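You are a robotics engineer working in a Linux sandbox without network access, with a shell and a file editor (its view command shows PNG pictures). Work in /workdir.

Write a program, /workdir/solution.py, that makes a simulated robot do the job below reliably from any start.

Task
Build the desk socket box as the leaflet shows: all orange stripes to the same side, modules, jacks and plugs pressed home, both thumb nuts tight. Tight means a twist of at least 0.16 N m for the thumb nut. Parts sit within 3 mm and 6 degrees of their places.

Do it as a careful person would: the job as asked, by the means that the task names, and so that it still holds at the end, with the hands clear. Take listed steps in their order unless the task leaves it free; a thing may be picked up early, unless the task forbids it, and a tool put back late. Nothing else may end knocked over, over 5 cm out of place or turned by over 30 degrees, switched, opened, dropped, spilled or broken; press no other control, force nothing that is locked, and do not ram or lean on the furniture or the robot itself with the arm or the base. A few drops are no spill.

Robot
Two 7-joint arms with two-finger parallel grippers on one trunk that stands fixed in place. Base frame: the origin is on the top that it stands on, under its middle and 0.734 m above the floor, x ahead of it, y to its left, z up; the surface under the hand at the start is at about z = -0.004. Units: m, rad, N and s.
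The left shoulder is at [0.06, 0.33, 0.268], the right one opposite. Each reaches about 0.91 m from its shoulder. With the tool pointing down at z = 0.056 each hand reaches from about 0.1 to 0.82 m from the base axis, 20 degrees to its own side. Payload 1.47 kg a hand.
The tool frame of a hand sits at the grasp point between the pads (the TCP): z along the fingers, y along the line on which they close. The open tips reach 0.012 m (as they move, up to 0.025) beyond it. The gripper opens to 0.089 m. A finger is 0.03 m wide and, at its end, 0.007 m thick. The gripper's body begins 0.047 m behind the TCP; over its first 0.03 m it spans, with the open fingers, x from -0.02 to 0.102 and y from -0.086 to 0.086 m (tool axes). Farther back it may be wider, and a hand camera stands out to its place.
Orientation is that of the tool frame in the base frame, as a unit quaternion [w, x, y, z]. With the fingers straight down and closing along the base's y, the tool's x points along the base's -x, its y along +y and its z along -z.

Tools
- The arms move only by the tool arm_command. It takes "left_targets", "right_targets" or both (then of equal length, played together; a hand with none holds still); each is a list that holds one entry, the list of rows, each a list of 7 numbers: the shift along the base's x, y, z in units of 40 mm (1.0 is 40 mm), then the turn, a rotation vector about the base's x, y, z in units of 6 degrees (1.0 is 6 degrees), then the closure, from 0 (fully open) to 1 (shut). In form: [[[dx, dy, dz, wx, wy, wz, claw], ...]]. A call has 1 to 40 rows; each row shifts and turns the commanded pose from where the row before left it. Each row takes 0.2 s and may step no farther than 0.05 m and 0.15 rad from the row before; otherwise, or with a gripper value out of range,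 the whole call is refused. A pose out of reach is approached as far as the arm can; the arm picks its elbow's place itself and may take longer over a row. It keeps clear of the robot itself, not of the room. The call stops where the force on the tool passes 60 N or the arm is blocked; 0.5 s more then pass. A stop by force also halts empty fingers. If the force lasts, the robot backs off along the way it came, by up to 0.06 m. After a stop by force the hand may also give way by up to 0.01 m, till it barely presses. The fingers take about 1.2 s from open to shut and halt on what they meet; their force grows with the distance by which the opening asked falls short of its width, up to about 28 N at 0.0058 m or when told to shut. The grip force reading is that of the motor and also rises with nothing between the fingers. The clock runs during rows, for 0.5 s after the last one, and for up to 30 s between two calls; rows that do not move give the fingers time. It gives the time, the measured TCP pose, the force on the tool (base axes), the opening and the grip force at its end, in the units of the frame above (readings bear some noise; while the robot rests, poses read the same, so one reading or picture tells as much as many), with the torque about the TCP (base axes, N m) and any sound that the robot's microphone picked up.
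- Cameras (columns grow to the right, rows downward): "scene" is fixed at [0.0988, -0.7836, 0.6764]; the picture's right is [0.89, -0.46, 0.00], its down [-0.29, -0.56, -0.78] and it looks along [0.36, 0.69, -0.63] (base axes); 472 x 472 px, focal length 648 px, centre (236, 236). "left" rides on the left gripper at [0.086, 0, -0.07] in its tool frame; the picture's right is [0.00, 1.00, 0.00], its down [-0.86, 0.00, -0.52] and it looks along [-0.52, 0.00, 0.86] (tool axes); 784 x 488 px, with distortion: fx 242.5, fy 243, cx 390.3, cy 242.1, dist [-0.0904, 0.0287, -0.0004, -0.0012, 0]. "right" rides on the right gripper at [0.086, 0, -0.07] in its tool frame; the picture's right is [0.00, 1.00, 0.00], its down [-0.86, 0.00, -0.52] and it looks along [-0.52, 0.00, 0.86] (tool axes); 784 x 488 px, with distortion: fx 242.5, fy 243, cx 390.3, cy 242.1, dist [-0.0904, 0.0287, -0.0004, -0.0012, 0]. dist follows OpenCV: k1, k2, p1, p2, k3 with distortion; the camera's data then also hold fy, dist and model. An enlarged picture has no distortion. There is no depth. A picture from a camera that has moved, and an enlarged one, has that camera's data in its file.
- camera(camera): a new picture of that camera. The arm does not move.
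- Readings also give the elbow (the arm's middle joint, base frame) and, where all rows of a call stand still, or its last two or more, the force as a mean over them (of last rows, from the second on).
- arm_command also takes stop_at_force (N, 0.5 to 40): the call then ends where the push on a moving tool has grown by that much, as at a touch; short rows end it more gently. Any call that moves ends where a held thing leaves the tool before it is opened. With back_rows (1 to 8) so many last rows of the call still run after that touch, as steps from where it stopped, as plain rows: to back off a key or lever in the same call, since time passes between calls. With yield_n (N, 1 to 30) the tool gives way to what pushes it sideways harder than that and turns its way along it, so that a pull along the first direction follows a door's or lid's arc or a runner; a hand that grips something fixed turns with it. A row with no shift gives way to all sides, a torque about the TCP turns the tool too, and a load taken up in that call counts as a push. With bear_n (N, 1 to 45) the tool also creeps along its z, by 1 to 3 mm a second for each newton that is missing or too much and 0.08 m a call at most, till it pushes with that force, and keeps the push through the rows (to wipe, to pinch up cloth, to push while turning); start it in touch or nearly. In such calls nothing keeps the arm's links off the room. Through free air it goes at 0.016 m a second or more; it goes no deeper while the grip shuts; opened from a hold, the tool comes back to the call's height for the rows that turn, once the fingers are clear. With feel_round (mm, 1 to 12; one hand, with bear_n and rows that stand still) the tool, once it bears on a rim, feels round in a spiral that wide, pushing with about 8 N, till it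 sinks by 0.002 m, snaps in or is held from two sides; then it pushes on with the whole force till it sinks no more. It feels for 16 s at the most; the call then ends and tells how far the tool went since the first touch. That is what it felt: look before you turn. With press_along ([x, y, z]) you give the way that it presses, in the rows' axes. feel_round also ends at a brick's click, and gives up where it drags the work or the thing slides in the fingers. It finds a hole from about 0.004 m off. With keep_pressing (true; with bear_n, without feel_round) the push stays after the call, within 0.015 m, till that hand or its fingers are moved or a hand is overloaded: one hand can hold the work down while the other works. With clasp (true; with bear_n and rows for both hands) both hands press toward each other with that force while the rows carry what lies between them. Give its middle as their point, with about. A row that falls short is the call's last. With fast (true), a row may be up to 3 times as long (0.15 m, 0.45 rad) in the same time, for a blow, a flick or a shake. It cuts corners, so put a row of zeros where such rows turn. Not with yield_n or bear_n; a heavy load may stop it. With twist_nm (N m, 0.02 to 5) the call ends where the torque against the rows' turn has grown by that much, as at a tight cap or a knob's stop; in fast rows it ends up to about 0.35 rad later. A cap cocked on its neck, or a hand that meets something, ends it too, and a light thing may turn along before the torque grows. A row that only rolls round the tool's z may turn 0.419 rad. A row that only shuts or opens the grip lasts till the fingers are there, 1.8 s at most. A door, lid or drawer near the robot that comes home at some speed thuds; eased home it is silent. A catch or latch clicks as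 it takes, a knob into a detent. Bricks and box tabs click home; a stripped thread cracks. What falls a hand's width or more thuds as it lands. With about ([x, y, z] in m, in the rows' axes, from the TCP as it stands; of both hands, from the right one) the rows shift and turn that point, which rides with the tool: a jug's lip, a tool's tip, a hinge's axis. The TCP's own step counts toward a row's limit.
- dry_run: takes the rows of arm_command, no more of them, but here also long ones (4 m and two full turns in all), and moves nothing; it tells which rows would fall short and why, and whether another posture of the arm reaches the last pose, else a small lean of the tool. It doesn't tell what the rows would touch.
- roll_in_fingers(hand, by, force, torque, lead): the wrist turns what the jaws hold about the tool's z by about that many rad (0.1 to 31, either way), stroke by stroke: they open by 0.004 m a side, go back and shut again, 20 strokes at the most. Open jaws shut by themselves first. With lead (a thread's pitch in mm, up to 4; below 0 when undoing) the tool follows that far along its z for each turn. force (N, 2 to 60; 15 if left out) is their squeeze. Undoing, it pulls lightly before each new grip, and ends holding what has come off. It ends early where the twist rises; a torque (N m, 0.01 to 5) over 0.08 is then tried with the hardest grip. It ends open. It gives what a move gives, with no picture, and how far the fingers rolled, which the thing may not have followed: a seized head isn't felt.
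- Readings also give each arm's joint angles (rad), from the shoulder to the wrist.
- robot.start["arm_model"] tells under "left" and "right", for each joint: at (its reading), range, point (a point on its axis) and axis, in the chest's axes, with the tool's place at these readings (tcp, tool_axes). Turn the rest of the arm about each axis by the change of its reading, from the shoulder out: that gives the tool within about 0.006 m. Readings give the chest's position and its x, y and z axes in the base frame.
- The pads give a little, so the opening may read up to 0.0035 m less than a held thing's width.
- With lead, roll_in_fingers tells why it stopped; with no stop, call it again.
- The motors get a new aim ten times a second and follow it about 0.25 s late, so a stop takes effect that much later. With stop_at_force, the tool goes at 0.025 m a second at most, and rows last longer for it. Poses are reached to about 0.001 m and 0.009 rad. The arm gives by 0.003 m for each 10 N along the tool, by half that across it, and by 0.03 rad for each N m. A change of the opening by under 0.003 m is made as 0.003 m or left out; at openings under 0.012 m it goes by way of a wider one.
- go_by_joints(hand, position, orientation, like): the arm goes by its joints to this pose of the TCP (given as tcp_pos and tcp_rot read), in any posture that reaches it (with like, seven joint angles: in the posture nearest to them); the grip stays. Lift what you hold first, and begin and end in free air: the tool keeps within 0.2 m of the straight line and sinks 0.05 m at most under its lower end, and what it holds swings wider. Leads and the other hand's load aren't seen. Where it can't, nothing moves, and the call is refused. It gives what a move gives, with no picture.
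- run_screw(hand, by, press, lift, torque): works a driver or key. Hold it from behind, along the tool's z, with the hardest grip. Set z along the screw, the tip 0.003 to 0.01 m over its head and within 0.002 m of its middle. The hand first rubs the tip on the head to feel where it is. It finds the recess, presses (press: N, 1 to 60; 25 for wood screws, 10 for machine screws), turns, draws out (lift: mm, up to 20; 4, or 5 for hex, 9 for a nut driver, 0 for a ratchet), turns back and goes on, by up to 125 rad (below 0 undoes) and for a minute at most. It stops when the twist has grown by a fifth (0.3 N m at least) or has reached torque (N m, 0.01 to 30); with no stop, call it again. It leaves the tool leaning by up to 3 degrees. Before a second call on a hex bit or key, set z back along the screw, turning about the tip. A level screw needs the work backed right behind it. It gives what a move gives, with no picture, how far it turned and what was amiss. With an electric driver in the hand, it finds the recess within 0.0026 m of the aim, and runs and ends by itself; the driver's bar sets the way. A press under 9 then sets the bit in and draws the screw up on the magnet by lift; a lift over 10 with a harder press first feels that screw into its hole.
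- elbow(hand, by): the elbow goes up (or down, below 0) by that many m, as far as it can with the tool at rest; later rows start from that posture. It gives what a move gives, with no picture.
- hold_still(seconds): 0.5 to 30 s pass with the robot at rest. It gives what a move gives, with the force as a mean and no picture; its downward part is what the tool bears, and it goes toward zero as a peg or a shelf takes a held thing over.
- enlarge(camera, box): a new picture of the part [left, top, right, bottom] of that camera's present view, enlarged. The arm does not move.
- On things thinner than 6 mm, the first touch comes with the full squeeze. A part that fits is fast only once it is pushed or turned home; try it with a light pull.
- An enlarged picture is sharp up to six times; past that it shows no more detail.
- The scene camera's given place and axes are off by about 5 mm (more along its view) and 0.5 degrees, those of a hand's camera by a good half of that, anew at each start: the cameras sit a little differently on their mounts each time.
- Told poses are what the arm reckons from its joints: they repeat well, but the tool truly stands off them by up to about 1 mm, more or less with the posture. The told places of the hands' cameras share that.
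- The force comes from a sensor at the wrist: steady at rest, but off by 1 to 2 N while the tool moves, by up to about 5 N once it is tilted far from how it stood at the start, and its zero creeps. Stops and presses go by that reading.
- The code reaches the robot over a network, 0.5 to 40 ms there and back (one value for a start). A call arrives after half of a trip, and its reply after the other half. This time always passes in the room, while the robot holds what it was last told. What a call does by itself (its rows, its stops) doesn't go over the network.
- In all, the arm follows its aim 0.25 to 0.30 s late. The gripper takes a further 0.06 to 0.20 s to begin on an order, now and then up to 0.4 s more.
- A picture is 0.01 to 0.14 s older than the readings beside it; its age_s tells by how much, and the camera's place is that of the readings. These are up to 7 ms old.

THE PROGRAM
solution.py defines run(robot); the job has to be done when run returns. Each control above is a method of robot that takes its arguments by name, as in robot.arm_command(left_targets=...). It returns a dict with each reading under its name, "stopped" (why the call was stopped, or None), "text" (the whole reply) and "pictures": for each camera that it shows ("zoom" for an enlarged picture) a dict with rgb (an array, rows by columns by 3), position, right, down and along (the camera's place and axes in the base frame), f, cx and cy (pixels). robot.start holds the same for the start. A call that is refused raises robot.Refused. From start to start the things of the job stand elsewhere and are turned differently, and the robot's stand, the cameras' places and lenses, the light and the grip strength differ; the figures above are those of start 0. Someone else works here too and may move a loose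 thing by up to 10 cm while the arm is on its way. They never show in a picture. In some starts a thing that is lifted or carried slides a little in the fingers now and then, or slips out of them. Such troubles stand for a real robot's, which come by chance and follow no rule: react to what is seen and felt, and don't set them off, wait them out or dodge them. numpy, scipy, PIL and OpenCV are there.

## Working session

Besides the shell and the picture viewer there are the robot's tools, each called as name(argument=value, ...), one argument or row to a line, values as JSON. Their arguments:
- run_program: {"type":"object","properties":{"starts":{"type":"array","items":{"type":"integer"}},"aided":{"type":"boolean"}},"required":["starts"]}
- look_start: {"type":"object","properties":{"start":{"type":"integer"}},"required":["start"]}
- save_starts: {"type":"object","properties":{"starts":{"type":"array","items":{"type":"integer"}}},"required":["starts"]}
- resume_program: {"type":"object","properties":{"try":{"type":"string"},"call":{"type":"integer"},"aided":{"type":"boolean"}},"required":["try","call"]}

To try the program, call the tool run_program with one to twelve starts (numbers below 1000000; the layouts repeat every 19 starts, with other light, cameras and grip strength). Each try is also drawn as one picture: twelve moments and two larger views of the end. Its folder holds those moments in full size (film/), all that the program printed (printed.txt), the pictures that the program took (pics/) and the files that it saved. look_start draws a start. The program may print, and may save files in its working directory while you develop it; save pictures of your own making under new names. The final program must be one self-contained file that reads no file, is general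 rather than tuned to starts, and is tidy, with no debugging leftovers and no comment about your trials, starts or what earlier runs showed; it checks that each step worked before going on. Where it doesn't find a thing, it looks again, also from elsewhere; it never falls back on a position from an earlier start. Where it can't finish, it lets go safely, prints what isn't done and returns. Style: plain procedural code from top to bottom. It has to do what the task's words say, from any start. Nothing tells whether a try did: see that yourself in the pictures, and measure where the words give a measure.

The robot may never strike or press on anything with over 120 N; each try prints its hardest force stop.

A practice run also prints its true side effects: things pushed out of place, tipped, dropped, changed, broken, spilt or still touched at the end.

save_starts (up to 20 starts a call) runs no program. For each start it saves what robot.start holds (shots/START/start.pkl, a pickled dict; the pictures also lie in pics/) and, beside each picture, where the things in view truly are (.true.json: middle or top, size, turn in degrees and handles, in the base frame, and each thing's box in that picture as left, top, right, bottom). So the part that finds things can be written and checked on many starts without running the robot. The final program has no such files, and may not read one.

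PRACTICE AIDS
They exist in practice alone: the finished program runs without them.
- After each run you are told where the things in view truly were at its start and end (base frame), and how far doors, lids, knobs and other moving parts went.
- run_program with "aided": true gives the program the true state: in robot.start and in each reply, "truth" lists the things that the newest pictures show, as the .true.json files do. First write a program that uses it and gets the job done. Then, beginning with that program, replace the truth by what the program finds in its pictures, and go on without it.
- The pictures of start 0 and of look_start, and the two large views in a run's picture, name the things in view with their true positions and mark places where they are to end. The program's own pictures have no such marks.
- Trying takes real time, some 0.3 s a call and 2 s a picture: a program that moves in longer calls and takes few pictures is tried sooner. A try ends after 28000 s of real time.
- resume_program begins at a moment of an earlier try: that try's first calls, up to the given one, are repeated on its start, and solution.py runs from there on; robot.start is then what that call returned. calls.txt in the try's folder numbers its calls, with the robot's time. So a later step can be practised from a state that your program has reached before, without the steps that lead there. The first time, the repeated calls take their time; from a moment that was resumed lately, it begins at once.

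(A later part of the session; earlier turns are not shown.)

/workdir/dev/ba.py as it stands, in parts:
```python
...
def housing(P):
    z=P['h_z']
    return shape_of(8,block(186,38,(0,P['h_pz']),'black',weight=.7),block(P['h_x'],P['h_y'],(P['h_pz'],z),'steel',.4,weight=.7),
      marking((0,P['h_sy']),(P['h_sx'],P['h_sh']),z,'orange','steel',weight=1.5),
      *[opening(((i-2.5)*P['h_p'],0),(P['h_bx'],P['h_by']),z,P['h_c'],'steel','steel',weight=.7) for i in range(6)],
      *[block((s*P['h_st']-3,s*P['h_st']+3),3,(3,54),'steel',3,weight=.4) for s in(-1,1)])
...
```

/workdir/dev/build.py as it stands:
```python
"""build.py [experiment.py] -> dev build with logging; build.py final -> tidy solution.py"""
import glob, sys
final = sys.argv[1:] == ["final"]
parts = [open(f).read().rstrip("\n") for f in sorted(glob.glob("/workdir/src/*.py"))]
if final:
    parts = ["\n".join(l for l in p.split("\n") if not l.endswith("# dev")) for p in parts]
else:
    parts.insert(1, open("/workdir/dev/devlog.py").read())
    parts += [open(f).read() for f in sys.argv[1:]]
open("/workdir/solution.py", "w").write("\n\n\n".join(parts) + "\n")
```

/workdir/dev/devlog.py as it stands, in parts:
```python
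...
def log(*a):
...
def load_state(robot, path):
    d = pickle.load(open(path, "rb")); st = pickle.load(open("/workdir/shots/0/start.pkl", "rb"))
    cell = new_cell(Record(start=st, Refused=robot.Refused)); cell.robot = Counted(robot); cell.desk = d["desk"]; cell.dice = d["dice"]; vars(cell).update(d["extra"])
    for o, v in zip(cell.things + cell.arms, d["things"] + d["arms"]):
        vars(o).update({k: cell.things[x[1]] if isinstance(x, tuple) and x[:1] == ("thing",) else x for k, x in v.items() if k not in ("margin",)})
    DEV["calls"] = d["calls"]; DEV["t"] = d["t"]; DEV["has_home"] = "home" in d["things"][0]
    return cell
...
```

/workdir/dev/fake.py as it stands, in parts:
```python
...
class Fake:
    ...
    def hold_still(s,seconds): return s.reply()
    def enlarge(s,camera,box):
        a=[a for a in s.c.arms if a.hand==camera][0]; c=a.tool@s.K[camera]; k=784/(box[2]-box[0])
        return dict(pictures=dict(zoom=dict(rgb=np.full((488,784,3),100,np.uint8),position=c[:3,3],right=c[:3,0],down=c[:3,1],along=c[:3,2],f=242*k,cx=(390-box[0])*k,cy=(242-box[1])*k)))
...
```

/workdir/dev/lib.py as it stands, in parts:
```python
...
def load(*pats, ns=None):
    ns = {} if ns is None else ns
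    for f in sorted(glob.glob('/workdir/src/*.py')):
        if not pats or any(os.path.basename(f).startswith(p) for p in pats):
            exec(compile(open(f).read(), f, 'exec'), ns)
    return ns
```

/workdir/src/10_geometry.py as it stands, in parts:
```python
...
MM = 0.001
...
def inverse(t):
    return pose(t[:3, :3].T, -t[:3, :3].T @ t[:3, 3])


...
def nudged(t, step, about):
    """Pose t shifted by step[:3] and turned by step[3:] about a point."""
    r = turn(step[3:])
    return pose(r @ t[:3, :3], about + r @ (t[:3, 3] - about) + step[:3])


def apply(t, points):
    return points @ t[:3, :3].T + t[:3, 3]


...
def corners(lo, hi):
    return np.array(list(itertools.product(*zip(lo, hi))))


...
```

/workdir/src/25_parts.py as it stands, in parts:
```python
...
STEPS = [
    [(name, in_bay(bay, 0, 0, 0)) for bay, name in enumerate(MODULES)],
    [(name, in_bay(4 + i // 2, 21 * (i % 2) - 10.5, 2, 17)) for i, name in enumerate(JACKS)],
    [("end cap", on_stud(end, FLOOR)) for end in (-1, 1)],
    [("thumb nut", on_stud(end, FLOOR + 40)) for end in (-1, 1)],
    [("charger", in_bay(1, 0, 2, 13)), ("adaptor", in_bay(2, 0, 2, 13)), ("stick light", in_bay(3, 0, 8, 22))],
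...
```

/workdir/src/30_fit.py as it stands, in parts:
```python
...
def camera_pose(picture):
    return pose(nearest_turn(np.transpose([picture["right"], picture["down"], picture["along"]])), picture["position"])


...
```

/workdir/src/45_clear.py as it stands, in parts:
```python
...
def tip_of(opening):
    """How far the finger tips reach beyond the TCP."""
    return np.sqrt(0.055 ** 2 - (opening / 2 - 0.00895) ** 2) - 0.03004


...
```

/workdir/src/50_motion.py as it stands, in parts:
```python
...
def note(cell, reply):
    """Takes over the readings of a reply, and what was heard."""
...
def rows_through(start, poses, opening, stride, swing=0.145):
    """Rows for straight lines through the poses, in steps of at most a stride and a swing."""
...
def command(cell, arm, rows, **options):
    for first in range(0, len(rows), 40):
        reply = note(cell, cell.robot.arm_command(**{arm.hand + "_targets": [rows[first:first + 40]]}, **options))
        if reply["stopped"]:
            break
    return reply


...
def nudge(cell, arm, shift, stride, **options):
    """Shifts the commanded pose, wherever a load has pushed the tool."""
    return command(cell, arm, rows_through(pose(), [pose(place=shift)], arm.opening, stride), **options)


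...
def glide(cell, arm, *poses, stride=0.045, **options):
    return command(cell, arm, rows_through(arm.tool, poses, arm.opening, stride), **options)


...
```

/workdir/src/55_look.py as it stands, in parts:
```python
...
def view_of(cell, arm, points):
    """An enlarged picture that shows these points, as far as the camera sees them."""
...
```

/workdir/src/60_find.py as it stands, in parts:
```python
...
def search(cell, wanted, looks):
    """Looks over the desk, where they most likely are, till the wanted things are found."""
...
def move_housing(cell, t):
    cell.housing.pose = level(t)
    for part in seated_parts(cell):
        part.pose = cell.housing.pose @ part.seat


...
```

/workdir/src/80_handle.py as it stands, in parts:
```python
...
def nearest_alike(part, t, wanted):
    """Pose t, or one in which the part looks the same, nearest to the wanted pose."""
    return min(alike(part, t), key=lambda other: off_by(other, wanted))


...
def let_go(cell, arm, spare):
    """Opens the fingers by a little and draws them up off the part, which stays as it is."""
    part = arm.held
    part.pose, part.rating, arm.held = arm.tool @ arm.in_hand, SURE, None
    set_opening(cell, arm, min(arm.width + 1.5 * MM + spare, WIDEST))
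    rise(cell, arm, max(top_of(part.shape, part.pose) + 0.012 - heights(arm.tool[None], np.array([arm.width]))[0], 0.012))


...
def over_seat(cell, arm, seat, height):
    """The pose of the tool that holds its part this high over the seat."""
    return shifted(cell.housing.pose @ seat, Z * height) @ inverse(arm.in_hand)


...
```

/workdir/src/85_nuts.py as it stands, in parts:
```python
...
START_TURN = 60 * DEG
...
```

```bash
cd /workdir && for r in runs/030* runs/031*; do python3 - $r <<'E'
import sys,re
L=open(sys.argv[1]+'/log.txt').read().split('\n'); out=[]
def c(l): return re.sub(r'(\.\d\d)\d+',r'\1',re.sub(r' +',' ',l[7:])).replace('[ ','[').replace(' ]',']')
for i,l in enumerate(L):
    if 'nut touch' in l:
        prev=[x for x in L[max(0,i-14):i] if 'seat seen' in x][-1]
        ld=[x for x in L[max(0,i-14):i] if 'load thumb' in x][-1]
        pic=[x for x in L[max(0,i-14):i] if 'picture' in x][-1].split()[2]
        nxt=[c(x) for x in L[i:i+8] if re.search('nut (touch|felt|pull)',x)]
        seen=[c(x) for x in L[i:i+40] if re.search('seat seen|nut seen',x)][:2]
        print(sys.argv[1][-2:],l[:6],'p'+pic,c(prev)[10:],'|',' '.join(nxt).replace('nut ',''),'|',' '.join(seen).replace('seen ',''))
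E
done
```

```text
26  951.7 p128 0.80 [-0.38 0.19 0.21] -0.03 | touch [0.43 0.00 5.83] pull 4.5 [0.82 0.45 5.07] | seat 0.86 [-0.54 0.49 0.18] 0.15 nut 0.99 [-0.00 0.18 5.99] 5.17
26 1122.8 p141 0.65 [-1.1 0.34 -0.08] -0.24 | touch [-0.05 0.21 3.47] pull 6.0 [0.53 -2.47 2.96] | seat 0.45 [-7.05 6.47 0.65] 0.82 nut 0.21 [-0.00 -0.11 5.75] 13.45
30  786.8 p115 0.83 [-0.19 1.34 1.27] -0.03 | touch [-0.86 -0.68 5.80] pull 7.6 [-1.33 -0.91 6.76] | seat 0.74 [-0.24 -0.07 1.01] -0.03 nut 0.92 [-0.11 0.01 5.71] 26.99
30  945.4 p127 0.91 [-0.55 0.01 -0.18] 0.03 | touch [0.33 -0.25 6.96] pull 5.3 [0.01 -0.48 7.04] | seat 0.84 [0.15 -0.21 0.27] -0.07 nut 0.95 [0.10 -0.10 5.97] 7.43
32 1016.5 p129 0.76 [0.80 -1.79 -0.42] -0.02 | touch [0.29 0.68 7.24] pull 6.5 [-0.55 1.53 7.54] | seat 0.87 [0.49 0.37 0.16] -0.03 nut 0.96 [-0.01 0.24 6.00] 20.82
32 1209.9 p146 0.54 [-1.17 1.01 0.04] -0.24 | touch [0.05 0.11 6.20] pull 0.9 [0.02 -0.36 9.50] | seat 0.60 [-0.67 1.78 -0.13] -0.08 seat 0.74 [0.12 -0.16 -0.38] 0.28
32 1225.7 p150 0.74 [0.12 -0.16 -0.38] 0.28 | touch [0.18 -0.30 5.84] pull 6.7 [-1.11 -1.32 5.64] | seat 0.56 [-1.94 1.18 -0.4] -0.42 nut 0.85 [0.18 -0.04 5.23] 17.68
33 1102.1 p153 0.73 [0.77 -1.24 -1.13] 0.05 | touch [1.05 0.29 7.19] pull 6.5 [1.16 1.78 6.99] | seat 0.66 [-2.09 -0.41 -0.48] 0.26 nut 0.95 [0.11 0.08 5.71] 16.88
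33 1267.6 p165 0.61 [-0.70 0.98 -0.23] -0.10 | touch [-0.33 0.10 6.38] pull 7.1 [-0.73 -1.07 6.10] | seat 0.52 [0.21 1.54 0.12] 0.17 nut 0.74 [0.15 0.01 5.23] 18.67
35  851.5 p108 0.81 [0.41 -1.17 0.38] -0.07 | touch [0.53 -0.31 5.79] pull 6.4 [1.14 0.32 6.06] | seat 0.69 [-0.51 -0.1 -0.58] 0.21 nut 0.95 [0.27 -0.23 5.44] 1.74
35 1023.0 p120 0.60 [-0.96 1.98 -0.35] -0.22 | touch [0.11 0.39 6.73] pull 8.6 [0.18 1.52 6.55] | seat 0.57 [-0.65 -0.96 -0.80] 0.18 nut 0.91 [-0.18 -0.09 5.67] 19.94
38 1212.6 p159 0.57 [-1.53 -0.79 0.00] 0.02 | touch [0.24 -0.43 5.47] pull 5.7 [-0.31 -0.83 4.87] | seat 0.67 [-0.17 -0.65 -0.08] -0.25 nut 0.91 [0.04 -0.01 5.65] 7.14
38 1380.4 p171 0.91 [0.79 0.61 -0.28] -0.06 | touch [-0.16 -0.12 6.17] pull 6.5 [-0.17 -0.52 5.99] | seat 0.87 [0.00 0.62 -0.22] -0.12 nut 0.94 [-0.12 0.02 5.93] 3.39
27  814.7 p117 0.72 [-0.04 0.86 0.57] -0.07 | touch [0.16 0.56 6.67] pull 9.5 [0.39 0.75 6.10] | seat 0.46 [-1.23 -0.86 1.32] -0.08 nut 0.78 [0.12 -0.06 5.62] 28.62
27 1058.5 p136 0.56 [-0.13 0.15 0.96] -0.04 | touch [1.82 -0.43 6.49] pull 8.3 [2.05 0.47 6.60] | seat 0.54 [-1.80 -0.99 0.85] -0.30 nut 0.72 [-0.11 0.09 5.16] 10.80
28  895.5 p120 0.82 [0.79 1.86 0.32] 0.07 | touch [-0.42 -0.78 8.15] felt [6.86 5.98 5.43] pull 6.4 [3.64 6.32 5.52] | seat 0.85 [2.05 -5.26 0.06] -0.16 nut 0.12 [-0.16 0.01 5.33] 10.99
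28 1204.5 p164 0.72 [1.07 -0.11 -0.35] 0.12 | touch [-0.00 -0.33 17.40] felt [0.71 1.55 13.38] pull 6.2 [-0.36 2.71 13.08] | seat 0.47 [-0.33 2.41 0.22] -0.83 nut 0.13 [0.01 0.00 -4.53] 14.84
29  949.3 p119 0.93 [-0.10 0.87 -0.09] 0.24 | touch [1.17 -0.03 6.76] pull 8.4 [1.51 0.41 6.66] | seat 0.81 [-0.40 -1.53 0.36] -0.10 nut 0.92 [0.22 0.15 5.61] 13.86
29 1144.3 p136 0.74 [0.63 -0.28 -0.20] -0.13 | touch [-0.43 0.05 5.99] pull 6.5 [-0.49 -0.16 5.84] | seat 0.74 [-0.15 0.68 -0.26] 0.13 nut 0.92 [0.17 0.00 5.88] 29.57
34  787.4 p116 0.54 [0.02 0.12 -0.72] 0.00 | touch [-0.22 0.31 8.41] felt [-3.99 -3.63 6.95] pull 4.2 [-3.76 -2.75 6.80] | seat 0.70 [-4.16 0.68 0.44] -0.84 nut 0.83 [-0.25 -0.13 5.82] 12.43
34  998.0 p128 0.66 [0.93 0.15 0.66] -0.24 | touch [0.37 0.87 6.04] pull 6.5 [0.57 1.18 5.97] | seat 0.59 [0.05 -0.14 0.67] -0.04 nut 0.88 [0.20 0.09 5.85] 28.73
36  848.9 p120 0.69 [-1.49 -1.09 0.24] 0.14 | touch [0.80 0.64 6.06] pull 6.0 [0.66 0.81 6.78] | seat 0.68 [-0.18 -0.62 0.33] 0.10 nut 0.95 [0.38 -0.2 5.64] 29.16
36 1046.0 p132 0.81 [-0.26 0.16 0.18] -0.17 | touch [-0.18 -0.64 5.96] pull 7.6 [-0.41 -1.05 5.66] | seat 0.79 [-1.45 -0.09 0.18] -0.09 nut 0.90 [-0.12 0.1 5.93] 2.43
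37 1261.6 p172 0.77 [-0.02 0.04 -0.47] 0.01 | touch [-0.38 -0.65 5.98] pull 8.1 [-0.86 -1.37 5.90] | seat 0.73 [-1.99 0.33 -0.14] 0.01 nut 0.92 [-0.18 0.05 5.75] 29.14
37 1451.4 p184 0.62 [0.50 1.22 0.34] -0.06 | touch [0.28 -0.17 7.71] felt [-2.51 -3.42 4.63] pull 6.2 [-2.56 -5.87 4.38] | seat 0.76 [-6.60 -0.89 0.09] -0.96 nut 0.93 [-0.14 -0.02 5.59] 28.12
41 1132.9 p152 0.82 [-0.16 -0.16 -0.33] -0.12 | touch [-1.12 -1.07 6.01] pull 5.9 [0.11 -0.40 7.48] | seat 0.51 [0.64 0.34 -0.39] 1.03 nut 0.90 [-0.15 -0.29 5.39] 28.21
41 1318.9 p164 0.51 [1.73 -0.50 -0.44] 0.27 | touch [-0.03 0.39 3.47] pull 2.7 [-1.18 0.29 5.06] | seat 0.85 [6.35 11.12 -1.03] 0.69 nut 0.14 [-0.01 0.06 -1.29] 13.82
42  824.1 p120 0.73 [0.00 0.04 0.44] 0.01 | touch [-0.26 0.22 6.23] pull 4.5 [-0.13 0.81 5.85] | seat 0.73 [-1.77 -0.06 -0.64] 0.04 nut 0.96 [0.21 -0.04 5.79] 0.03
42 1019.1 p133 0.66 [0.01 1.74 -0.50] 0.04 | touch [0.35 -0.02 8.26] felt [-1.41 -2.75 5.33] pull 4.7 [-2.08 -4.05 5.22] | seat 0.49 [-5.35 1.17 -0.82] -0.69 nut 0.94 [0.27 -0.16 5.34] 5.53
44  900.9 p119 0.53 [-0.94 1.50 -0.16] 0.05 | touch [0.44 0.19 5.49] pull 9.2 [0.87 0.94 6.04] | seat 0.81 [-0.02 -0.62 -0.99] 0.01 nut 0.94 [0.18 -0.05 5.69] 3.17
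44 1065.7 p131 0.75 [0.95 -0.40 -0.52] -0.30 | touch [-0.29 -0.34 5.72] pull 6.8 [-0.53 -1.00 6.65] | seat 0.79 [-1.15 0.75 -0.68] 0.18 nut 0.83 [0.15 0.02 5.69] 28.31
```

```bash
cd /workdir && sed -n '752,768p' runs/031_start41/calls.txt; dev/T 031_start41 1295 1325 250 all; echo; grep -n " 11[012][0-9]\.[0-9] s" runs/030_start26/calls.txt; dev/T 030_start26 1105 1130 250 all; dev/S 031_start41 nut; cat dev/e_nut.py | head -30
```

```text
752 1302.6 s enlarge
753 1306.1 s arm_command
754 1307.5 s arm_command
755 1308.8 s arm_command
756 1308.8 s enlarge
757 1309.8 s arm_command
758 1311.0 s go_by_joints
759 1311.0 s enlarge
760 1311.1 s enlarge
761 1316.3 s arm_command
762 1318.9 s arm_command
763 1322.7 s arm_command
764 1324.0 s arm_command
765 1325.0 s arm_command
766 1326.0 s arm_command
767 1327.2 s arm_command
768 1328.2 s hold_still
1300.0 travel left 2 level 0.0984 planned [1.135 0.394 0. 1.915 -0.004 0.836 -0.577] off 0.03
1301.3 check thumb nut 0.81 {p160}
1301.3 check stick light 0.56
1301.3 blob white [780. 424.] charger 0.01
1301.3 blob white [424. 376.] switch module 0.04
1301.3 blob black [456. 444.] data module 0.09
1301.3 inspect thumb nut -> thumb nut 0.82 0.83 0.84 [0.05 0.02 -0.06] [0.22 -0.22 0.19] {p161}
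1307.5 gripped thumb nut 23.9 of 24.2 off [-0.06 0.36 -0.12] [0.08 -0.12 -0.08] [0.4 0.2 0.3] 27.6
1308.8 load thumb nut 0.84 [0.12 0.01 0.10] [0.00 -0.06 0.00] or 0.86 [0.43 0.03 -0.16] -0.09 {p162}
1311.0 travel left 2 level 0.0918 planned [1.019 0.127 0. 2.319 -0. 0.696 -0.266] off 0.014
1311.0 load thumb nut 0.79 [0.03 0.00 0.04] [-0.02 -0.03 0.00] or 0.80 [0.69 -0.03 -0.52] 0.59 {p163}
1311.0 seat seen 0.51 [1.73 -0.50 -0.44] 0.27 {p164}
1318.9 nut touch [-0.03 0.39 3.47]
1324.0 nut pull 2.7 [-1.18 0.29 5.06]

651:651 1105.0 s go_by_joints
652:652 1106.3 s arm_command
653:653 1106.3 s enlarge
654:654 1107.1 s enlarge
655:655 1110.6 s arm_command
656:656 1111.7 s arm_command
657:657 1113.1 s arm_command
658:658 1113.1 s enlarge
659:659 1114.5 s arm_command
660:660 1117.4 s go_by_joints
661:661 1118.1 s arm_command
662:662 1118.1 s enlarge
663:663 1118.3 s enlarge
664:664 1120.4 s arm_command
665:665 1122.8 s arm_command
666:666 1126.5 s arm_command
667:667 1127.9 s arm_command
668:668 1128.8 s arm_command
1105.0 travel right 2 level 0.2303 planned [-0.253 -0.282 0. 2.326 0.002 1.097 -0.378] off 0.0102
1106.3 check thumb nut 0.95 {p137}
1106.3 blob white [780. 412.] None 0.0
1106.3 blob black [96. 120.] None 0.0
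1106.3 inspect thumb nut -> thumb nut 0.99 [0.51 0.12 0.10] [-0.00 0.08 0.22] {p138}
1111.7 gripped thumb nut 23.9 of 24.2 off [0.03 -0.05 -0.35] [0.28 -0.22 0.09] [0.8 -0.7 0.1] 27.8
1113.1 load thumb nut 0.83 [0.07 -0.00 0.05] [-0.02 -0.04 0.00] or 0.83 [0.10 -0. 0.03] -0.30 {p139}
1117.4 travel right 2 level 0.119 planned [0.519 -0.593 0. 2.907 -0.007 0.826 1.472] off 0.021
1118.1 load thumb nut 0.85 [0.01 -0.00 0.01] [-0.00 -0.00 0.00] or 0.85 [0.33 -0.00 -0.27] 0.22 {p140}
1118.1 seat seen 0.65 [-1.1 0.34 -0.08] -0.24 {p141}
1122.8 nut touch [-0.05 0.21 3.47]
1127.9 nut pull 6.0 [0.53 -2.47 2.96]
031_start41 placed thumb nut 691; done thumb nut 747; placed thumb nut 768; setback thumb nut 774; setback thumb nut 832; setback thumb nut 897; setback thumb nut 960; setback thumb nut 1032; setback thumb nut 1093; setback thumb nut 1156; setback thumb nut 1224; setback thumb nut 1290; setback thumb nut 1353
def scene_zoom(cell, point, name, half=30):
    st = pickle.load(open("/workdir/shots/1/start.pkl", "rb"))["pictures"]["scene"]
    c = apply(inverse(camera_pose(st)), point); u, v = c[:2] / c[2] * st["f"] + 236
    p = cell.robot.enlarge(camera="scene", box=[int(u - half), int(v - half), int(u + half), int(v + half)])["pictures"]["zoom"]
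    cv2.imwrite(name + ".jpg", np.asarray(p["rgb"])[..., ::-1])
def run(robot):
    try:
        cell = begin(robot)
        arm = [a for a in cell.arms if a.held][0]; part, seat = arm.held, cell.seat
        line_up(cell, arm, seat)
        start_nut(cell, arm, seat)
        let_go(cell, arm, 6 * MM)
        arm, shift, yaws = tighten(cell, part, seat)
        save_state(cell, "tight")
        for tw in (0.26, 0.3, 0.35, 0.4, 0.5):
            poses = [turning_pose(cell, seat, yaw, shift, 0) for yaw in yaws[0] - np.arange(7) * 7.5 * DEG]
            set_opening(cell, arm, 0); glide(cell, arm, *poses[1:], twist_nm=tw); log("extra", tw, turn_between(poses[0], arm.tool)[2] / DEG, arm.force, arm.moment[2], arm.width)
            set_opening(cell, arm, NUT_OPENING); glide(cell, arm, poses[0]); nut_height(cell, arm, part, seat)
        rise(cell, arm, 0.03)
    except Exception: log(traceback.format_exc())
```

```bash
cd /workdir && cat > dev/e_peek.py <<'E'
def run(robot):
    import sys
    M = []
    with open("/workdir/runs/031_start41/views.pkl", "rb") as f:
        for _ in range(164): M.append(pickle.load(f))
    m = M[163]
    cell = load_state(robot, "/workdir/runs/031_start41/state/0747.pkl")
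    note(cell, robot.hold_still(seconds=0.5))
    arm = cell.arms[0]
    log("text", robot.start["text"])
    log("then", m["tool"], m["q"], "now", arm.tool, arm.q, arm.force)
    H = dict(m["things"][:1])["housing"]
    point = apply(H, np.array([0.1586, 0, 0.05]))
    st = pickle.load(open("/workdir/shots/3/start.pkl", "rb"))["pictures"]["scene"]
    c = apply(inverse(camera_pose(st)), point); u, v = c[:2] / c[2] * st["f"] + 236
    try:
        p = robot.enlarge(camera="scene", box=[int(max(u - 40, 0)), int(v - 40), int(max(u - 40, 0) + 80), int(v + 40)])["pictures"]["zoom"]
        cv2.imwrite("scene.jpg", np.asarray(p["rgb"])[..., ::-1])
    except Exception: log(traceback.format_exc())
    view_of(cell, arm, apply(H, np.array([0.1586, 0, 0.05]) + corners((-0.04, -0.036, -0.05), (0.04, 0.036, 0))))
E
python3 dev/build.py dev/e_peek.py
```

```text
(no output)
```

resume_program(
  try="031_start41",
  call=761,
)

```text
start 41: the program ran to its end; ended at 1293 s after 3 calls; force stops 0; side effects: box nut is still touched; picture: runs/032_start41/film.png
truly, at the start (base frame, m): socket housing middle [0.325, 0.111, 0.021], turned -103.0 degrees; end cap middle [0.09, -0.016, 0.014], turned -25.0 degrees; end cap middle [0.288, -0.308, 0.014], turned -79.0 degrees; switch module middle [0.357, 0.688, 0.012], turned 175.0 degrees; socket module middle [0.185, 0.373, 0.01], turned 103.0 degrees; socket module middle [0.453, 0.357, 0.01], turned 134.0 degrees; charging module middle [0.433, 0.138, 0.01], turned 126.0 degrees; data module middle [0.29, 0.613, 0.01], turned -120.0 degrees; phone module middle [0.227, 0.248, 0.01], turned 132.0 degrees; network jack middle [0.401, 0.431, 0.002], turned -14.0 degrees; network jack middle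 [0.29, 0.465, 0.002], turned -28.0 degrees; network jack middle [0.428, -0.18, 0.002], turned -179.0 degrees; network jack middle [0.483, 0.202, 0.002], turned 155.0 degrees; tablet charger middle [0.214, -0.254, 0.007], turned -3.0 degrees; power adaptor middle [0.133, -0.168, 0.009], turned -155.0 degrees; stick light middle [0.347, -0.208, 0.033], turned -106.0 degrees
truly, at the end (base frame, m): socket housing middle [0.328, 0.115, 0.021], turned -104.0 degrees; end cap middle [0.289, -0.047, 0.02], turned -103.0 degrees; end cap middle [0.367, 0.277, 0.02], turned 77.0 degrees; switch module middle [0.357, 0.232, 0.034], turned -104.0 degrees; socket module middle [0.345, 0.185, 0.032], turned -104.0 degrees; socket module middle [0.334, 0.138, 0.032], turned -104.0 degrees; charging module middle [0.322, 0.092, 0.032], turned -104.0 degrees; data module middle [0.311, 0.045, 0.032], turned -104.0 degrees; phone module middle [0.3, -0.002, 0.032], turned -104.0 degrees; network jack middle [0.316, 0.055, 0.045], turned -104.0 degrees; network jack middle [0.311, 0.034, 0.045], turned -104.0 degrees; network jack middle [0.304, 0.008, 0.045], turned -104.0 degrees; network jack middle [0.299, -0.012, 0.051], turned 76.0 degrees; tablet charger middle [0.214, -0.254, 0.007], turned -3.0 degrees; power adaptor middle [0.133, -0.168, 0.009], turned -155.0 degrees; stick light middle [0.347, -0.208, 0.033], turned -106.0 degrees
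```

```bash
cd /workdir && cut -c1-220 runs/032_start41/log.txt; tail -5 runs/032_start41/calls.txt; grep -n "jack" runs/031_start41/log.txt | grep -i "=====\|SETBACK\|STATE" | cut -c1-100; python3 - <<'E'
import cv2,numpy as np
a=[cv2.imread(f) for f in ('runs/031_start41/z/164.jpg','runs/032_start41/z/001.jpg','runs/031_start41/z/165.jpg','runs/032_start41/scene.jpg')]
a=[cv2.resize(i,(784,488)) if i is not None else np.zeros((488,784,3),np.uint8) for i in a]
cv2.imwrite('v/a.png',cv2.resize(np.vstack([np.hstack(a[:2]),np.hstack(a[2:])]),None,fx=.8,fy=.8,interpolation=cv2.INTER_AREA))
E
```

```text
1293.0 text time: 1292.0
left_tcp_pos: [0.2945, -0.0484, 0.0816]
left_tcp_rot: [-0.001, 0.802, -0.597, 0.0]
left_force: [0.6, 0.1, -0.3]
left_moment: [0.0, 0.09, 0.0]
left_gripper_width: 0.0239
left_grip_force: 28.0
left_joint angles: [1.03, 0.154, -0.014, 2.321, 0.0, 0.668, -0.264]
left_elbow: [0.11, 0.2477, 0.5501]
right_tcp_pos: [0.2201, -0.6299, 0.2994]
right_tcp_rot: [0.002, 0.866, 0.5, -0.001]
right_force: [-0.2, 0.2, 0.5]
right_moment: [-0.02, -0.02, 0.04]
right_gripper_width: 0.0484
right_grip_force: 0.1
right_joint angles: [-1.016, -0.478, -0.052, 2.288, -0.026, 1.328, -2.103]
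right_elbow: [0.0108, -0.2561, 0.552]
left joints allow a turn about the tool's z of: [2.793, -3.316]
chest position: [0.0001, 0.0, 0.268]
chest axes: [[1.0, 0.0, 0.0], [0.0, 1.0, 0.0], [0.0, 0.0, 1.0]]
1293.0 then [[ 0.281 -0.96  -0.001  0.292]
 [-0.96  -0.281  0.    -0.048]
 [-0.     0.001 -1.     0.092]
 [ 0.     0.     0.     1.   ]] [ 1.033  0.129 -0.014  2.316  0.005  0.7   -0.274] now [[ 0.287 -0.958  0.003  0.294]
 [-0.958 -0.287  0.    -0.048]
 [ 0.    -0.003 -1.     0.082]
 [ 0.     0.     0.     1.   ]] [ 1.03   0.152 -0.014  2.321  0.     0.668 -0.264] [ 0.5  0.2 -0.1]
1293.0   picture 1 left
760 1286.8 s enlarge
761 1292.0 s arm_command
762 1293.0 s hold_still
763 1293.0 s enlarge
764 1293.1 s enlarge
584: 550.4 ===== yellow jack
627: 611.4 STATE placed yellow jack call 376
637: 624.6 STATE done yellow jack call 386
638: 626.2 ===== green jack
688: 695.1 STATE placed green jack call 424
697: 707.9 STATE done green jack call 433
698: 709.5 ===== purple jack
742: 776.4 STATE placed purple jack call 474
751: 789.2 STATE done purple jack call 483
752: 790.8 ===== red jack
820: 898.0 STATE placed red jack call 541
829: 910.5 STATE done red jack call 550
```

View /workdir/v/a.png

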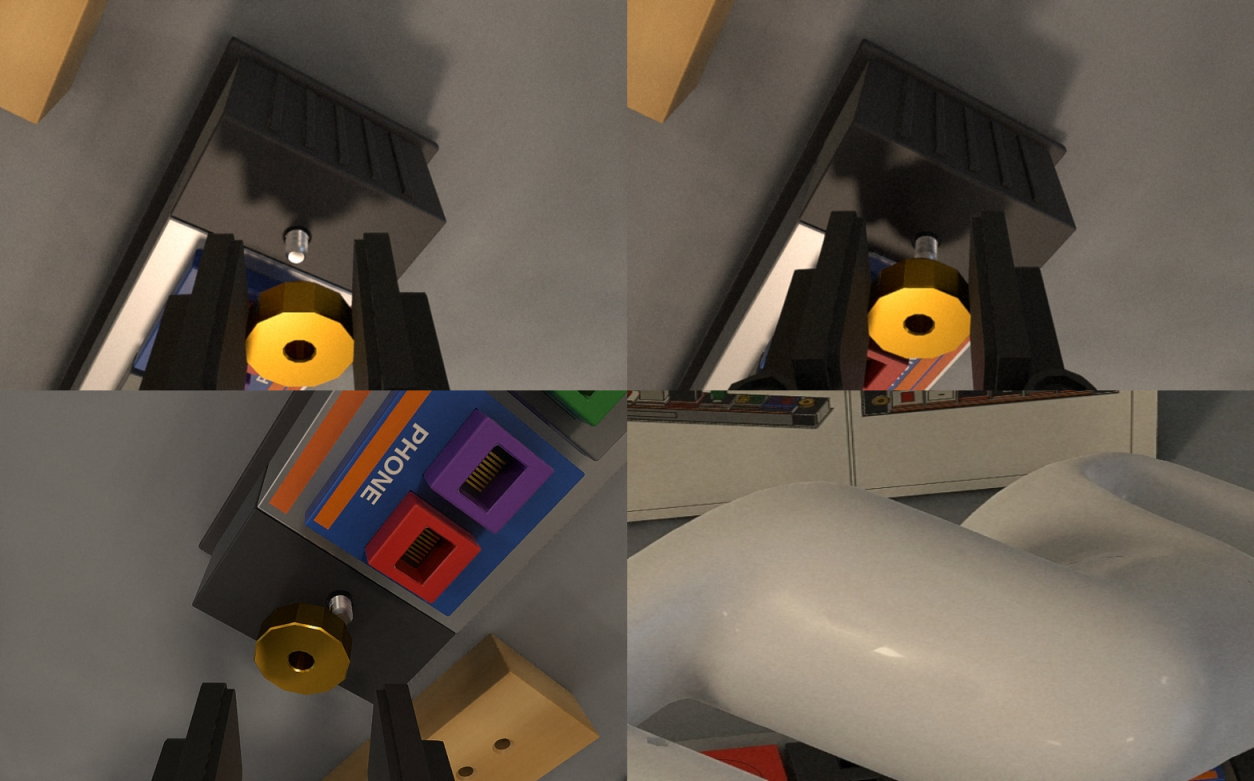

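```bash
cd /workdir && cat > dev/e_peek.py <<'E'
def run(robot):
    M = []
    with open("/workdir/runs/031_start41/views.pkl", "rb") as f:
        for _ in range(165): M.append(pickle.load(f))
    m = M[163]
    cell = load_state(robot, "/workdir/runs/031_start41/state/0747.pkl")
    note(cell, robot.start)
    arm = cell.arms[0]
    H = M[164]["things"][0][1]
    move_housing(cell, H)
    nut = [p for p in cell.parts if p.name == "thumb nut" and not p.seated][0]
    arm.held, arm.in_hand, arm.grip_width, arm.opening = nut, m["in_hand"], arm.width, 0
    nut.pose = None
    seat = nearest_alike(nut, STEPS[3][1][1], inverse(H) @ arm.tool @ arm.in_hand)
    def show(tag):
        log(tag, (inverse(cell.housing.pose @ seat) @ arm.tool @ arm.in_hand)[:3, 3] / MM, arm.force, arm.moment, arm.width)
        view_of(cell, arm, apply(H, np.array([0.1586, 0, 0.05]) + corners((-0.03, -0.03, -0.02), (0.03, 0.03, 0.01))))
    log(arm.in_hand, tip_of(arm.width))
    show("start")
    glide(cell, arm, *[over_seat(cell, arm, seat, height) for height in (10 * MM, 2 * MM)], stride=1.3 * MM, stop_at_force=5)
    show("touch")
    axis = (arm.tool @ arm.in_hand)[:3, 3]
    poses = [nudged(arm.tool, np.r_[0, 0, -3 * MM, 0, 0, -angle], axis) for angle in np.linspace(0, START_TURN, 8)]
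    rows = rows_through(arm.tool, poses, 0, 1.6 * MM)
    command(cell, arm, rows[:len(rows) // 2]); show("half")
    command(cell, arm, rows[len(rows) // 2:]); show("turned")
    nudge(cell, arm, Z * 6 * MM, 1.6 * MM); show("pulled")
    nudge(cell, arm, -Z * 3 * MM, 1.6 * MM)
    let_go(cell, arm, 6 * MM); show("let go")
E
python3 dev/build.py dev/e_peek.py
```

```text
(no output)
```

resume_program(
  try="031_start41",
  call=761,
)

```text
start 41: the program ran to its end; ended at 1304 s after 13 calls; force stops 0; side effects: none; picture: runs/033_start41/film.png
truly, at the start (base frame, m): socket housing middle [0.325, 0.111, 0.021], turned -103.0 degrees; end cap middle [0.09, -0.016, 0.014], turned -25.0 degrees; end cap middle [0.288, -0.308, 0.014], turned -79.0 degrees; switch module middle [0.357, 0.688, 0.012], turned 175.0 degrees; socket module middle [0.185, 0.373, 0.01], turned 103.0 degrees; socket module middle [0.453, 0.357, 0.01], turned 134.0 degrees; charging module middle [0.433, 0.138, 0.01], turned 126.0 degrees; data module middle [0.29, 0.613, 0.01], turned -120.0 degrees; phone module middle [0.227, 0.248, 0.01], turned 132.0 degrees; network jack middle [0.401, 0.431, 0.002], turned -14.0 degrees; network jack middle [0.29, 0.465, 0.002], turned -28.0 degrees; network jack middle [0.428, -0.18, 0.002], turned -179.0 degrees; network jack middle [0.483, 0.202, 0.002], turned 155.0 degrees; tablet charger middle [0.214, -0.254, 0.007], turned -3.0 degrees; power adaptor middle [0.133, -0.168, 0.009], turned -155.0 degrees; stick light middle [0.347, -0.208, 0.033], turned -106.0 degrees
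truly, at the end (base frame, m): socket housing middle [0.33, 0.116, 0.021], turned -103.0 degrees; end cap middle [0.292, -0.046, 0.02], turned -103.0 degrees; end cap middle [0.368, 0.278, 0.02], turned 77.0 degrees; socket module middle [0.335, 0.139, 0.032], turned -103.0 degrees; charging module middle [0.324, 0.093, 0.032], turned -103.0 degrees; data module middle [0.313, 0.046, 0.032], turned -103.0 degrees; phone module middle [0.302, -0.001, 0.032], turned -104.0 degrees; network jack middle [0.302, -0.011, 0.051], turned 76.0 degrees; tablet charger middle [0.214, -0.254, 0.007], turned -3.0 degrees; power adaptor middle [0.133, -0.168, 0.009], turned -155.0 degrees; stick light middle [0.347, -0.208, 0.033], turned -106.0 degrees; thumb nut middle [0.293, -0.038, 0.053], turned 117.0 degrees; plug rack middle [0.366, -0.14, 0.007], turned -106.0 degrees; leaflet middle [0.611, 0.089, 0.127], turned -104.0 degrees
```

```bash
cd /workdir && cut -c1-220 runs/033_start41/log.txt; dev/V 033 3 0.55 1 2 3 4 5 6
```

```text
1292.0 [[ 1.     0.     0.    -0.009]
 [ 0.    -1.    -0.     0.   ]
 [ 0.     0.    -1.     0.029]
 [ 0.     0.     0.     1.   ]] 0.0249
1292.0 start [-0.194  0.077 12.956] [ 0.6  0.1 -0.3] [0.   0.09 0.  ] 0.0239
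1292.0   picture 1 left
1294.4   >> stopped in row 9 (left hand): the force on the tool changed by as much as was asked; the commanded pose now lies on the row's line, as far along as the tool got
1294.4 touch [0.543 0.293 6.999] [ 0.5 -0.2  0.7] [ 0.04  0.07 -0.01] 0.0239
1294.4   picture 2 left
1296.6 half [ 0.191 -0.591  6.944] [-2.4  3.6  7.7] [0.07 0.15 0.05] 0.0239
1296.6   picture 3 left
1298.8 turned [ 0.178 -0.68   6.81 ] [-2.7  2.1  7.4] [0.1  0.09 0.05] 0.0239
1298.8   picture 4 left
1300.3 pulled [ 0.271 -0.449  6.893] [-0.4 -1.4 -7.3] [-0.07  0.01  0.01] 0.0239
1300.3   picture 5 left
1303.7 let go [ 0.339 -0.159 29.495] [0.4 0.1 0. ] [-0.01  0.06 -0.01] 0.0312
1303.7   picture 6 left
```

View /workdir/v/a.png

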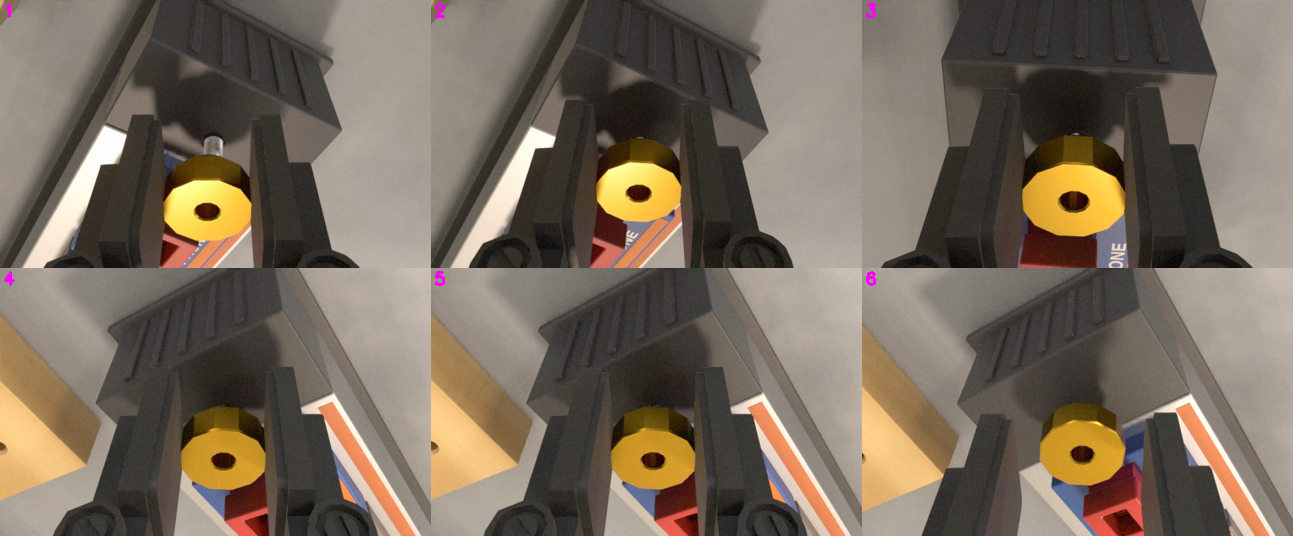

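```bash
cd /workdir && for r in runs/030* runs/031*; do python3 - $r <<'E'
import sys,re
L=open(sys.argv[1]+'/log.txt').read().split('\n'); cur=None
def c(l): return re.sub(r'(\.\d)\d+',r'\1',re.sub(r' +',' ',l[7:])).replace('[ ','[').replace(' ]',']')
for i,l in enumerate(L):
    if '=====' in l: cur=l
    if 'lined up' in l and 'cap' in cur:
        prev=[x for x in L[max(0,i-14):i] if 'seat seen' in x][-1]
        out=[]
        for x in L[i+1:i+14]:
            if re.search('STATE|seat seen|load',x): break
            if re.search('inserted|pushed|felt',x): out.append(re.sub(r'\] \[.*',']',c(x)).replace('inserted','i').replace('pushed','p').replace('felt','f'))
        print(sys.argv[1][-2:],l[:6],c(prev)[10:13],re.sub(r'^.*?\] ','',c(l)),' '.join(out))
E
done
```

```text
26  835.5 0.8 [0.2 -0.0 0.1] lean 10.3 i [0.0 0.0 0.7]
26  910.9 0.8 [0.1 -0.0 -0.4] lean 0.3 i [0.5 0.4 0.5]
30  683.9 0.9 [-0.0 0.1 -0.3] lean 5.2 i [0.7 -0.4 41.4] p [0.5 -0.3 40.4] p [0.6 0.2 1.2]
30  749.0 0.9 [-0.0 -0.1 0.0] lean 0.2 i [0.4 0.1 0.9]
32  894.9 0.9 [-0.0 0.0 -0.2] lean 0.1 i [0.3 -0.6 0.9]
32  932.7 0.7 [0.1 -0.0 -0.0] lean 0.1 i [0.0 -0.1 0.3]
33 1029.0 0.9 [-0.1 0.1 -0.0] lean 0.1 i [0.4 0.4 1.0]
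33 1064.4 0.9 [0.2 0.0 -0.0] lean 0.5 i [0.3 0.6 0.1]
35  768.0 0.9 [-0.1 -0.1 0.0] lean 5.3 i [1.7 0.0 40.5] p [2.1 0.1 40.2] p [2.0 -0.7 0.0]
35  806.3 0.9 [0.2 -0.2 -0.0] lean 0.5 i [0.0 0.2 0.8]
38  938.4 0.8 [0.0 0.2 -0.0] lean 4.9 i [0.8 0.4 40.3] p [0.9 0.2 6.6] p [0.9 0.3 4.9] p [1.9 0.1 3.1]
38  992.2 0.9 [0.1 0.0 -0.0] lean 5.3 i [1.2 0.5 39.2] p [0.8 0.0 6.7] p [0.8 0.3 5.7] p [0.9 0.1 3.7]
38 1012.5 0.9 [0.1 0.0 -0.3] lean 6.7 i [1.1 0.3 39.2] p [0.9 0.2 7.5] p [0.8 -0.1 6.4] p [1.6 -0.2 3.1]
38 1032.7 0.9 [-0.1 -0.3 0.1] lean 8.4 i [0.2 0.0 6.3] p [0.4 -0.1 6.0] p [0.2 0.1 5.3] p [0.8 -0.2 3.7]
38 1084.5 0.9 [0.0 0.1 -0.2] lean 0.1 i [0.6 -0.5 6.8] p [0.8 -0.5 6.1] p [0.6 0.2 6.3] p [1.3 -0.7 4.4]
38 1103.9 0.9 [-0.1 0.0 0.0] lean 0.8 i [1.1 0.2 40.4] p [1.1 0.1 40.5] p [0.9 -0.3 6.6] p [1.5 -0.6 4.0]
38 1124.1 0.8 [-0.1 -0.2 -0.1] lean 2.3 i [0.0 0.3 7.0] p [0.3 0.0 6.4] p [0.6 -0.6 5.3] p [3.3 -0.9 -3.7]
38 1164.8 0.9 [-0.2 0.5 0.3] lean 0.8 i [0.1 0.4 0.1]
27  713.0 0.9 [-0.0 -0.1 0.3] lean 0.1 i [-0.2 -0.2 -0.3]
27  767.7 0.8 [-0.0 -0.0 -0.1] lean 10.3 i [-0.2 0.7 40.3] p [-0.3 0.9 40.3] f [-0.3 0.4 0.0]
28  824.8 1.0 [0.3 0.0 -0.0] lean 25.0 i [0.1 -0.3 0.5]
28  857.5 0.7 [0.2 -0.0 -0.0] lean 14.8 i [-0.4 1.3 49.0] p [-0.2 1.1 49.0] f [-3.6 -1.1 0.8]
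29  851.2 0.9 [0.0 -0.2 -0.2] lean 4.9 i [0.1 0.0 0.3]
29  886.0 0.9 [0.0 0.0 0.0] lean 0.0 i [0.7 -0.1 1.3]
34  693.4 0.9 [0.1 0.0 -0.0] lean 0.5 i [-0.0 0.3 39.9] p [-0.0 0.3 39.9] f [-0.2 -1.7 0.2]
34  731.1 0.9 [-0.2 0.1 -0.2] lean 0.3 i [0.2 -0.0 40.8] p [0.4 -0.4 0.6]
36  758.8 0.9 [0.1 -0.1 -0.0] lean 24.4 i [0.1 -0.8 0.6]
36  798.0 0.8 [-0.1 -0.0 -0.3] lean 5.2 i [0.4 0.3 40.6] p [0.5 0.6 0.9]
37 1059.8 0.8 [0.0 -0.2 0.0] lean 10.1 i [0.8 -0.7 0.9]
37 1117.1 0.9 [-0.1 -0.4 0.4] lean 42.5 i [0.8 -0.1 45.7] p [0.5 0.3 45.7] f [3.9 -0.6 37.1] p [4.2 0.2 36.6]
37 1134.6 0.9 [-0.2 -0.1 -0.1] lean 42.5 i [0.4 0.0 45.8] p [0.0 0.9 45.9] f [4.4 0.0 37.4] p [4.5 0.5 36.9]
37 1152.6 0.9 [-0.1 -0.1 -0.0] lean 42.5 i [-0.2 0.4 46.1] p [0.1 0.8 46.0] f [3.0 0.7 45.6] f [5.8 -0.8 33.2]
37 1220.0 0.9 [0.1 0.1 0.1] lean 0.1 i [0.5 0.4 40.5] p [0.5 0.4 40.4] f [1.0 0.2 0.4]
39  748.4 0.9 [0.2 -0.0 -0.0] lean 0.4 i [0.4 -0.3 40.9] p [0.5 -0.2 40.8] f [1.0 -0.3 0.7]
41  971.3 0.9 [0.1 0.1 -0.0] lean 1.9 i [0.0 -0.9 40.4] p [-0.1 -1.4 0.8]
41 1065.7 0.7 [-0.0 0.2 -0.1] lean 14.8 i [0.1 0.5 40.7] p [0.4 0.4 40.7] f [0.3 -1.1 0.6]
42  713.1 0.9 [0.2 -0.1 -0.0] lean 0.1 i [-0.1 -0.8 41.1] p [-0.0 -0.6 40.2] f [0.4 -0.3 0.9]
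42  750.4 0.9 [-0.2 0.3 0.2] lean 24.7 i [-0.1 0.5 39.9] p [0.1 0.4 39.3] f [3.6 -1.3 -0.3]
44  828.9 0.9 [0.1 0.1 -0.0] lean 9.9 i [-0.1 1.0 0.1]
44  862.2 0.9 [-0.3 0.0 0.0] lean 0.2 i [1.1 -0.1 0.4]
```

```bash
cd /workdir && dev/B 031 | cut -c1-900; dev/T 031_start41 195 260 170 | head -40
```

```text
start27: 375 SLID:yellow jack; 442 SLID:green jack; 482 felt:green jack; 544 SLID:purple jack; 588 felt:purple jack; 619 SLID:red jack; 676 SLID:end cap; 738 end cap isn't where it was; 786 felt:end cap; 995 right arm didn't arrive: None x2; 1423 SLID:stick light; 1449 felt:stick light; 1469 END cpu 206
start28: 147 felt:switch; 400 SLID:phone; 411 felt:phone; 449 SLID:yellow jack; 570 SLID:green jack; 581 felt:green jack; 711 felt:purple jack; 752 SLID:red jack; 788 felt:red jack; 868 felt:end cap; 912 nut felt:thumb nut; 927 nut isn't on its stud; 1008 thumb nut isn't where it was; 1023 thumb nut slipped out of fingers; 1152 can't find thumb nut; 1221 nut felt:thumb nut; 1240 nut isn't on its stud; 1365 can't find thumb nut; 1382 thumb nut isn't where it was; 1496 can't find thumb nut; 1504 found no way to carry thumb nut; 1532 thumb nut isn't where it was; 1648 can't find thumb nut x6; 2021 found no way to carry thumb nut; 2137 can't find thumb nut x3; 2305 END cpu 480
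start29: 374 SLID:phone; 558 felt:green jack; 776 felt:red jack; 812 SLID:end cap; 1104 SLID:thumb nut; 1568 SLID:stick light x3; 1588 felt:stick light; 1615 END cpu 167
start31: 134 white socket isn't where it was; 236 found no clear way for left arm x19; 377 END cpu 111
start34: 222 SLID:charging x2; 269 SLID:data; 429 felt:yellow jack; 454 SLID:green jack; 495 felt:green jack; 526 SLID:purple jack; 565 felt:purple jack; 594 SLID:red jack; 660 felt:red jack; 704 felt:end cap; 804 nut felt:thumb nut; 1285 SLID:charger x2; 1404 SLID:stick light; 1442 END cpu 207
start36: 215 red socket isn't where it was; 279 charging isn't where it was; 451 SLID:yellow jack; 721 felt:red jack; 1446 SLID:stick light x2; 1480 END cpu 188
start37: 218 red socket isn't where it was; 391 SLID:yellow jack; 474 SLID:green jack; 552 SLID:purple jack; 584 fingers missed purple jack; 623 SLID:purple jack x2; 658 can't see how purple jack sits in fingers; 672 purple jack isn't where it was; 757 purple jack isn't what it seemed; 803 can't find purple jack; 824 SLID:purple jack; 850 felt:purple jack x2; 869 SLID:purple jack x2; 919 purple jack isn't home x2; 968 purple jack isn't where it was; 1037 fingers missed end cap x2; 1114 SLID:end cap; 1128 felt:end cap x4; 1180 end cap didn't go in; 1231 felt:end cap; 1468 nut felt:thumb nut; 1919 END cpu 268
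start39: 208 felt:red socket; 448 green jack isn't what it seemed; 472 SLID:green jack x2; 612 felt:purple jack; 759 felt:end cap; 783 fingers missed end cap x10; 956 END cpu 160
start41: 162 SLID:switch; 207 SLID:white socket; 214 can't see how white socket sits in fingers x6; 282 SLID:charging; 437 white socket isn't where it was; 564 SLID:yellow jack; 692 felt:green jack; 773 felt:purple jack; 809 SLID:red jack; 894 felt:red jack; 931 SLID:end cap x2; 1030 can't find end cap; 1076 felt:end cap; 1337 nut isn't on its stud; 1446 can't find thumb nut x9; 2385 END cpu 515
start42: 387 SLID:yellow jack; 456 SLID:green jack; 723 felt:end cap x2; 791 thumb nut isn't where it was; 1027 nut felt:thumb nut; 1304 SLID:charger; 1474 END cpu 218
start43: 127 white socket isn't what it seemed; 160 something lies where thumb nut was to be put down; 483 SLID:charging; 494 found no hold on housing x19; 527 END cpu 97
start44: 408 felt:phone; 513 SLID:yellow jack x2; 1448 SLID:stick light; 1477 END cpu 182
198.1 inspect white socket module -> white socket module 0.76 0.76 0.76 [0.47 0.13 0.10] [0.00 -0.14 0.03] {p28,29}
206.4 gripped white socket module 44.7 of 45.0 off [0.72 -0.35 0.72] [0.08 -0.10 0.10] [-0.5 0.4 0.6] 26.7
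207.8 load white socket module 0.11 [0.01 -0.00 0.01] [0.02 0.02 -0.00] or 0.41 [4.67 -0.01 10.88] 3.77 {p30}
207.8 SLID
214.8 load white socket module 0.35 [-0.02 0.03 -0.00] [-0.00 0.00 0.01] or 0.48 [2.10 -0.37 13.14] 4.95 {p31}
214.8 SETBACK can't see how the white socket module sits in the fingers
219.6 load white socket module 0.33 [0.00 0.00 0.01] [-0.00 0.02 0.] or 0.44 [-1.91 -0.59 7.10] 7.63 {p32}
219.6 SETBACK can't see how the white socket module sits in the fingers
223.5 load white socket module 0.36 [-0.01 -0.01 0.00] [-0.06 0.01 0.01] or 0.47 [2.30 -0.38 12.44] 4.37 {p33}
223.5 SETBACK can't see how the white socket module sits in the fingers
228.6 load white socket module 0.36 [0.05 -0.00 0.05] [0.07 -0.06 -0.02] or 0.45 [2.42 -0.41 12.10] 4.13 {p34}
228.6 SETBACK can't see how the white socket module sits in the fingers
232.5 load white socket module 0.37 [0.06 -0.01 0.05] [0.06 -0.07 -0.02] or 0.46 [2.40 -0.39 12.41] 4.53 {p35}
232.5 SETBACK can't see how the white socket module sits in the fingers
237.8 load white socket module 0.36 [-0.00 0.02 0.00] [-0.00 0.00 0.01] or 0.46 [2.02 -0.30 12.28] 2.45 {p36}
237.8 SETBACK can't see how the white socket module sits in the fingers
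241.7 refused left from [0.474 -0.291 0.182] [0.906 0.653 0.126 1.506 -0.733 0.431 -2.239] to [0.468 -0.303 0.122] [0.933 0.801 0. 1.379 0.823 0.561 1.819] Refused: it fo
252.2 load white socket module 0.49 [0.05 0.01 0.06] [0.06 -0.17 -0.01] or 0.53 [3.32 0.40 7.27] -2.30 {p37}
255.9 >> stopped in row 9 TOUCH {p38}
257.5 >> stopped in row 6 TOUCH
257.5 put down white socket module 10.40 [0.7 0.1 -0.2]
259.9 ===== charging module
259.9 plan charging module 0.44 direct 0.44 here 0.22 there 0.22
```

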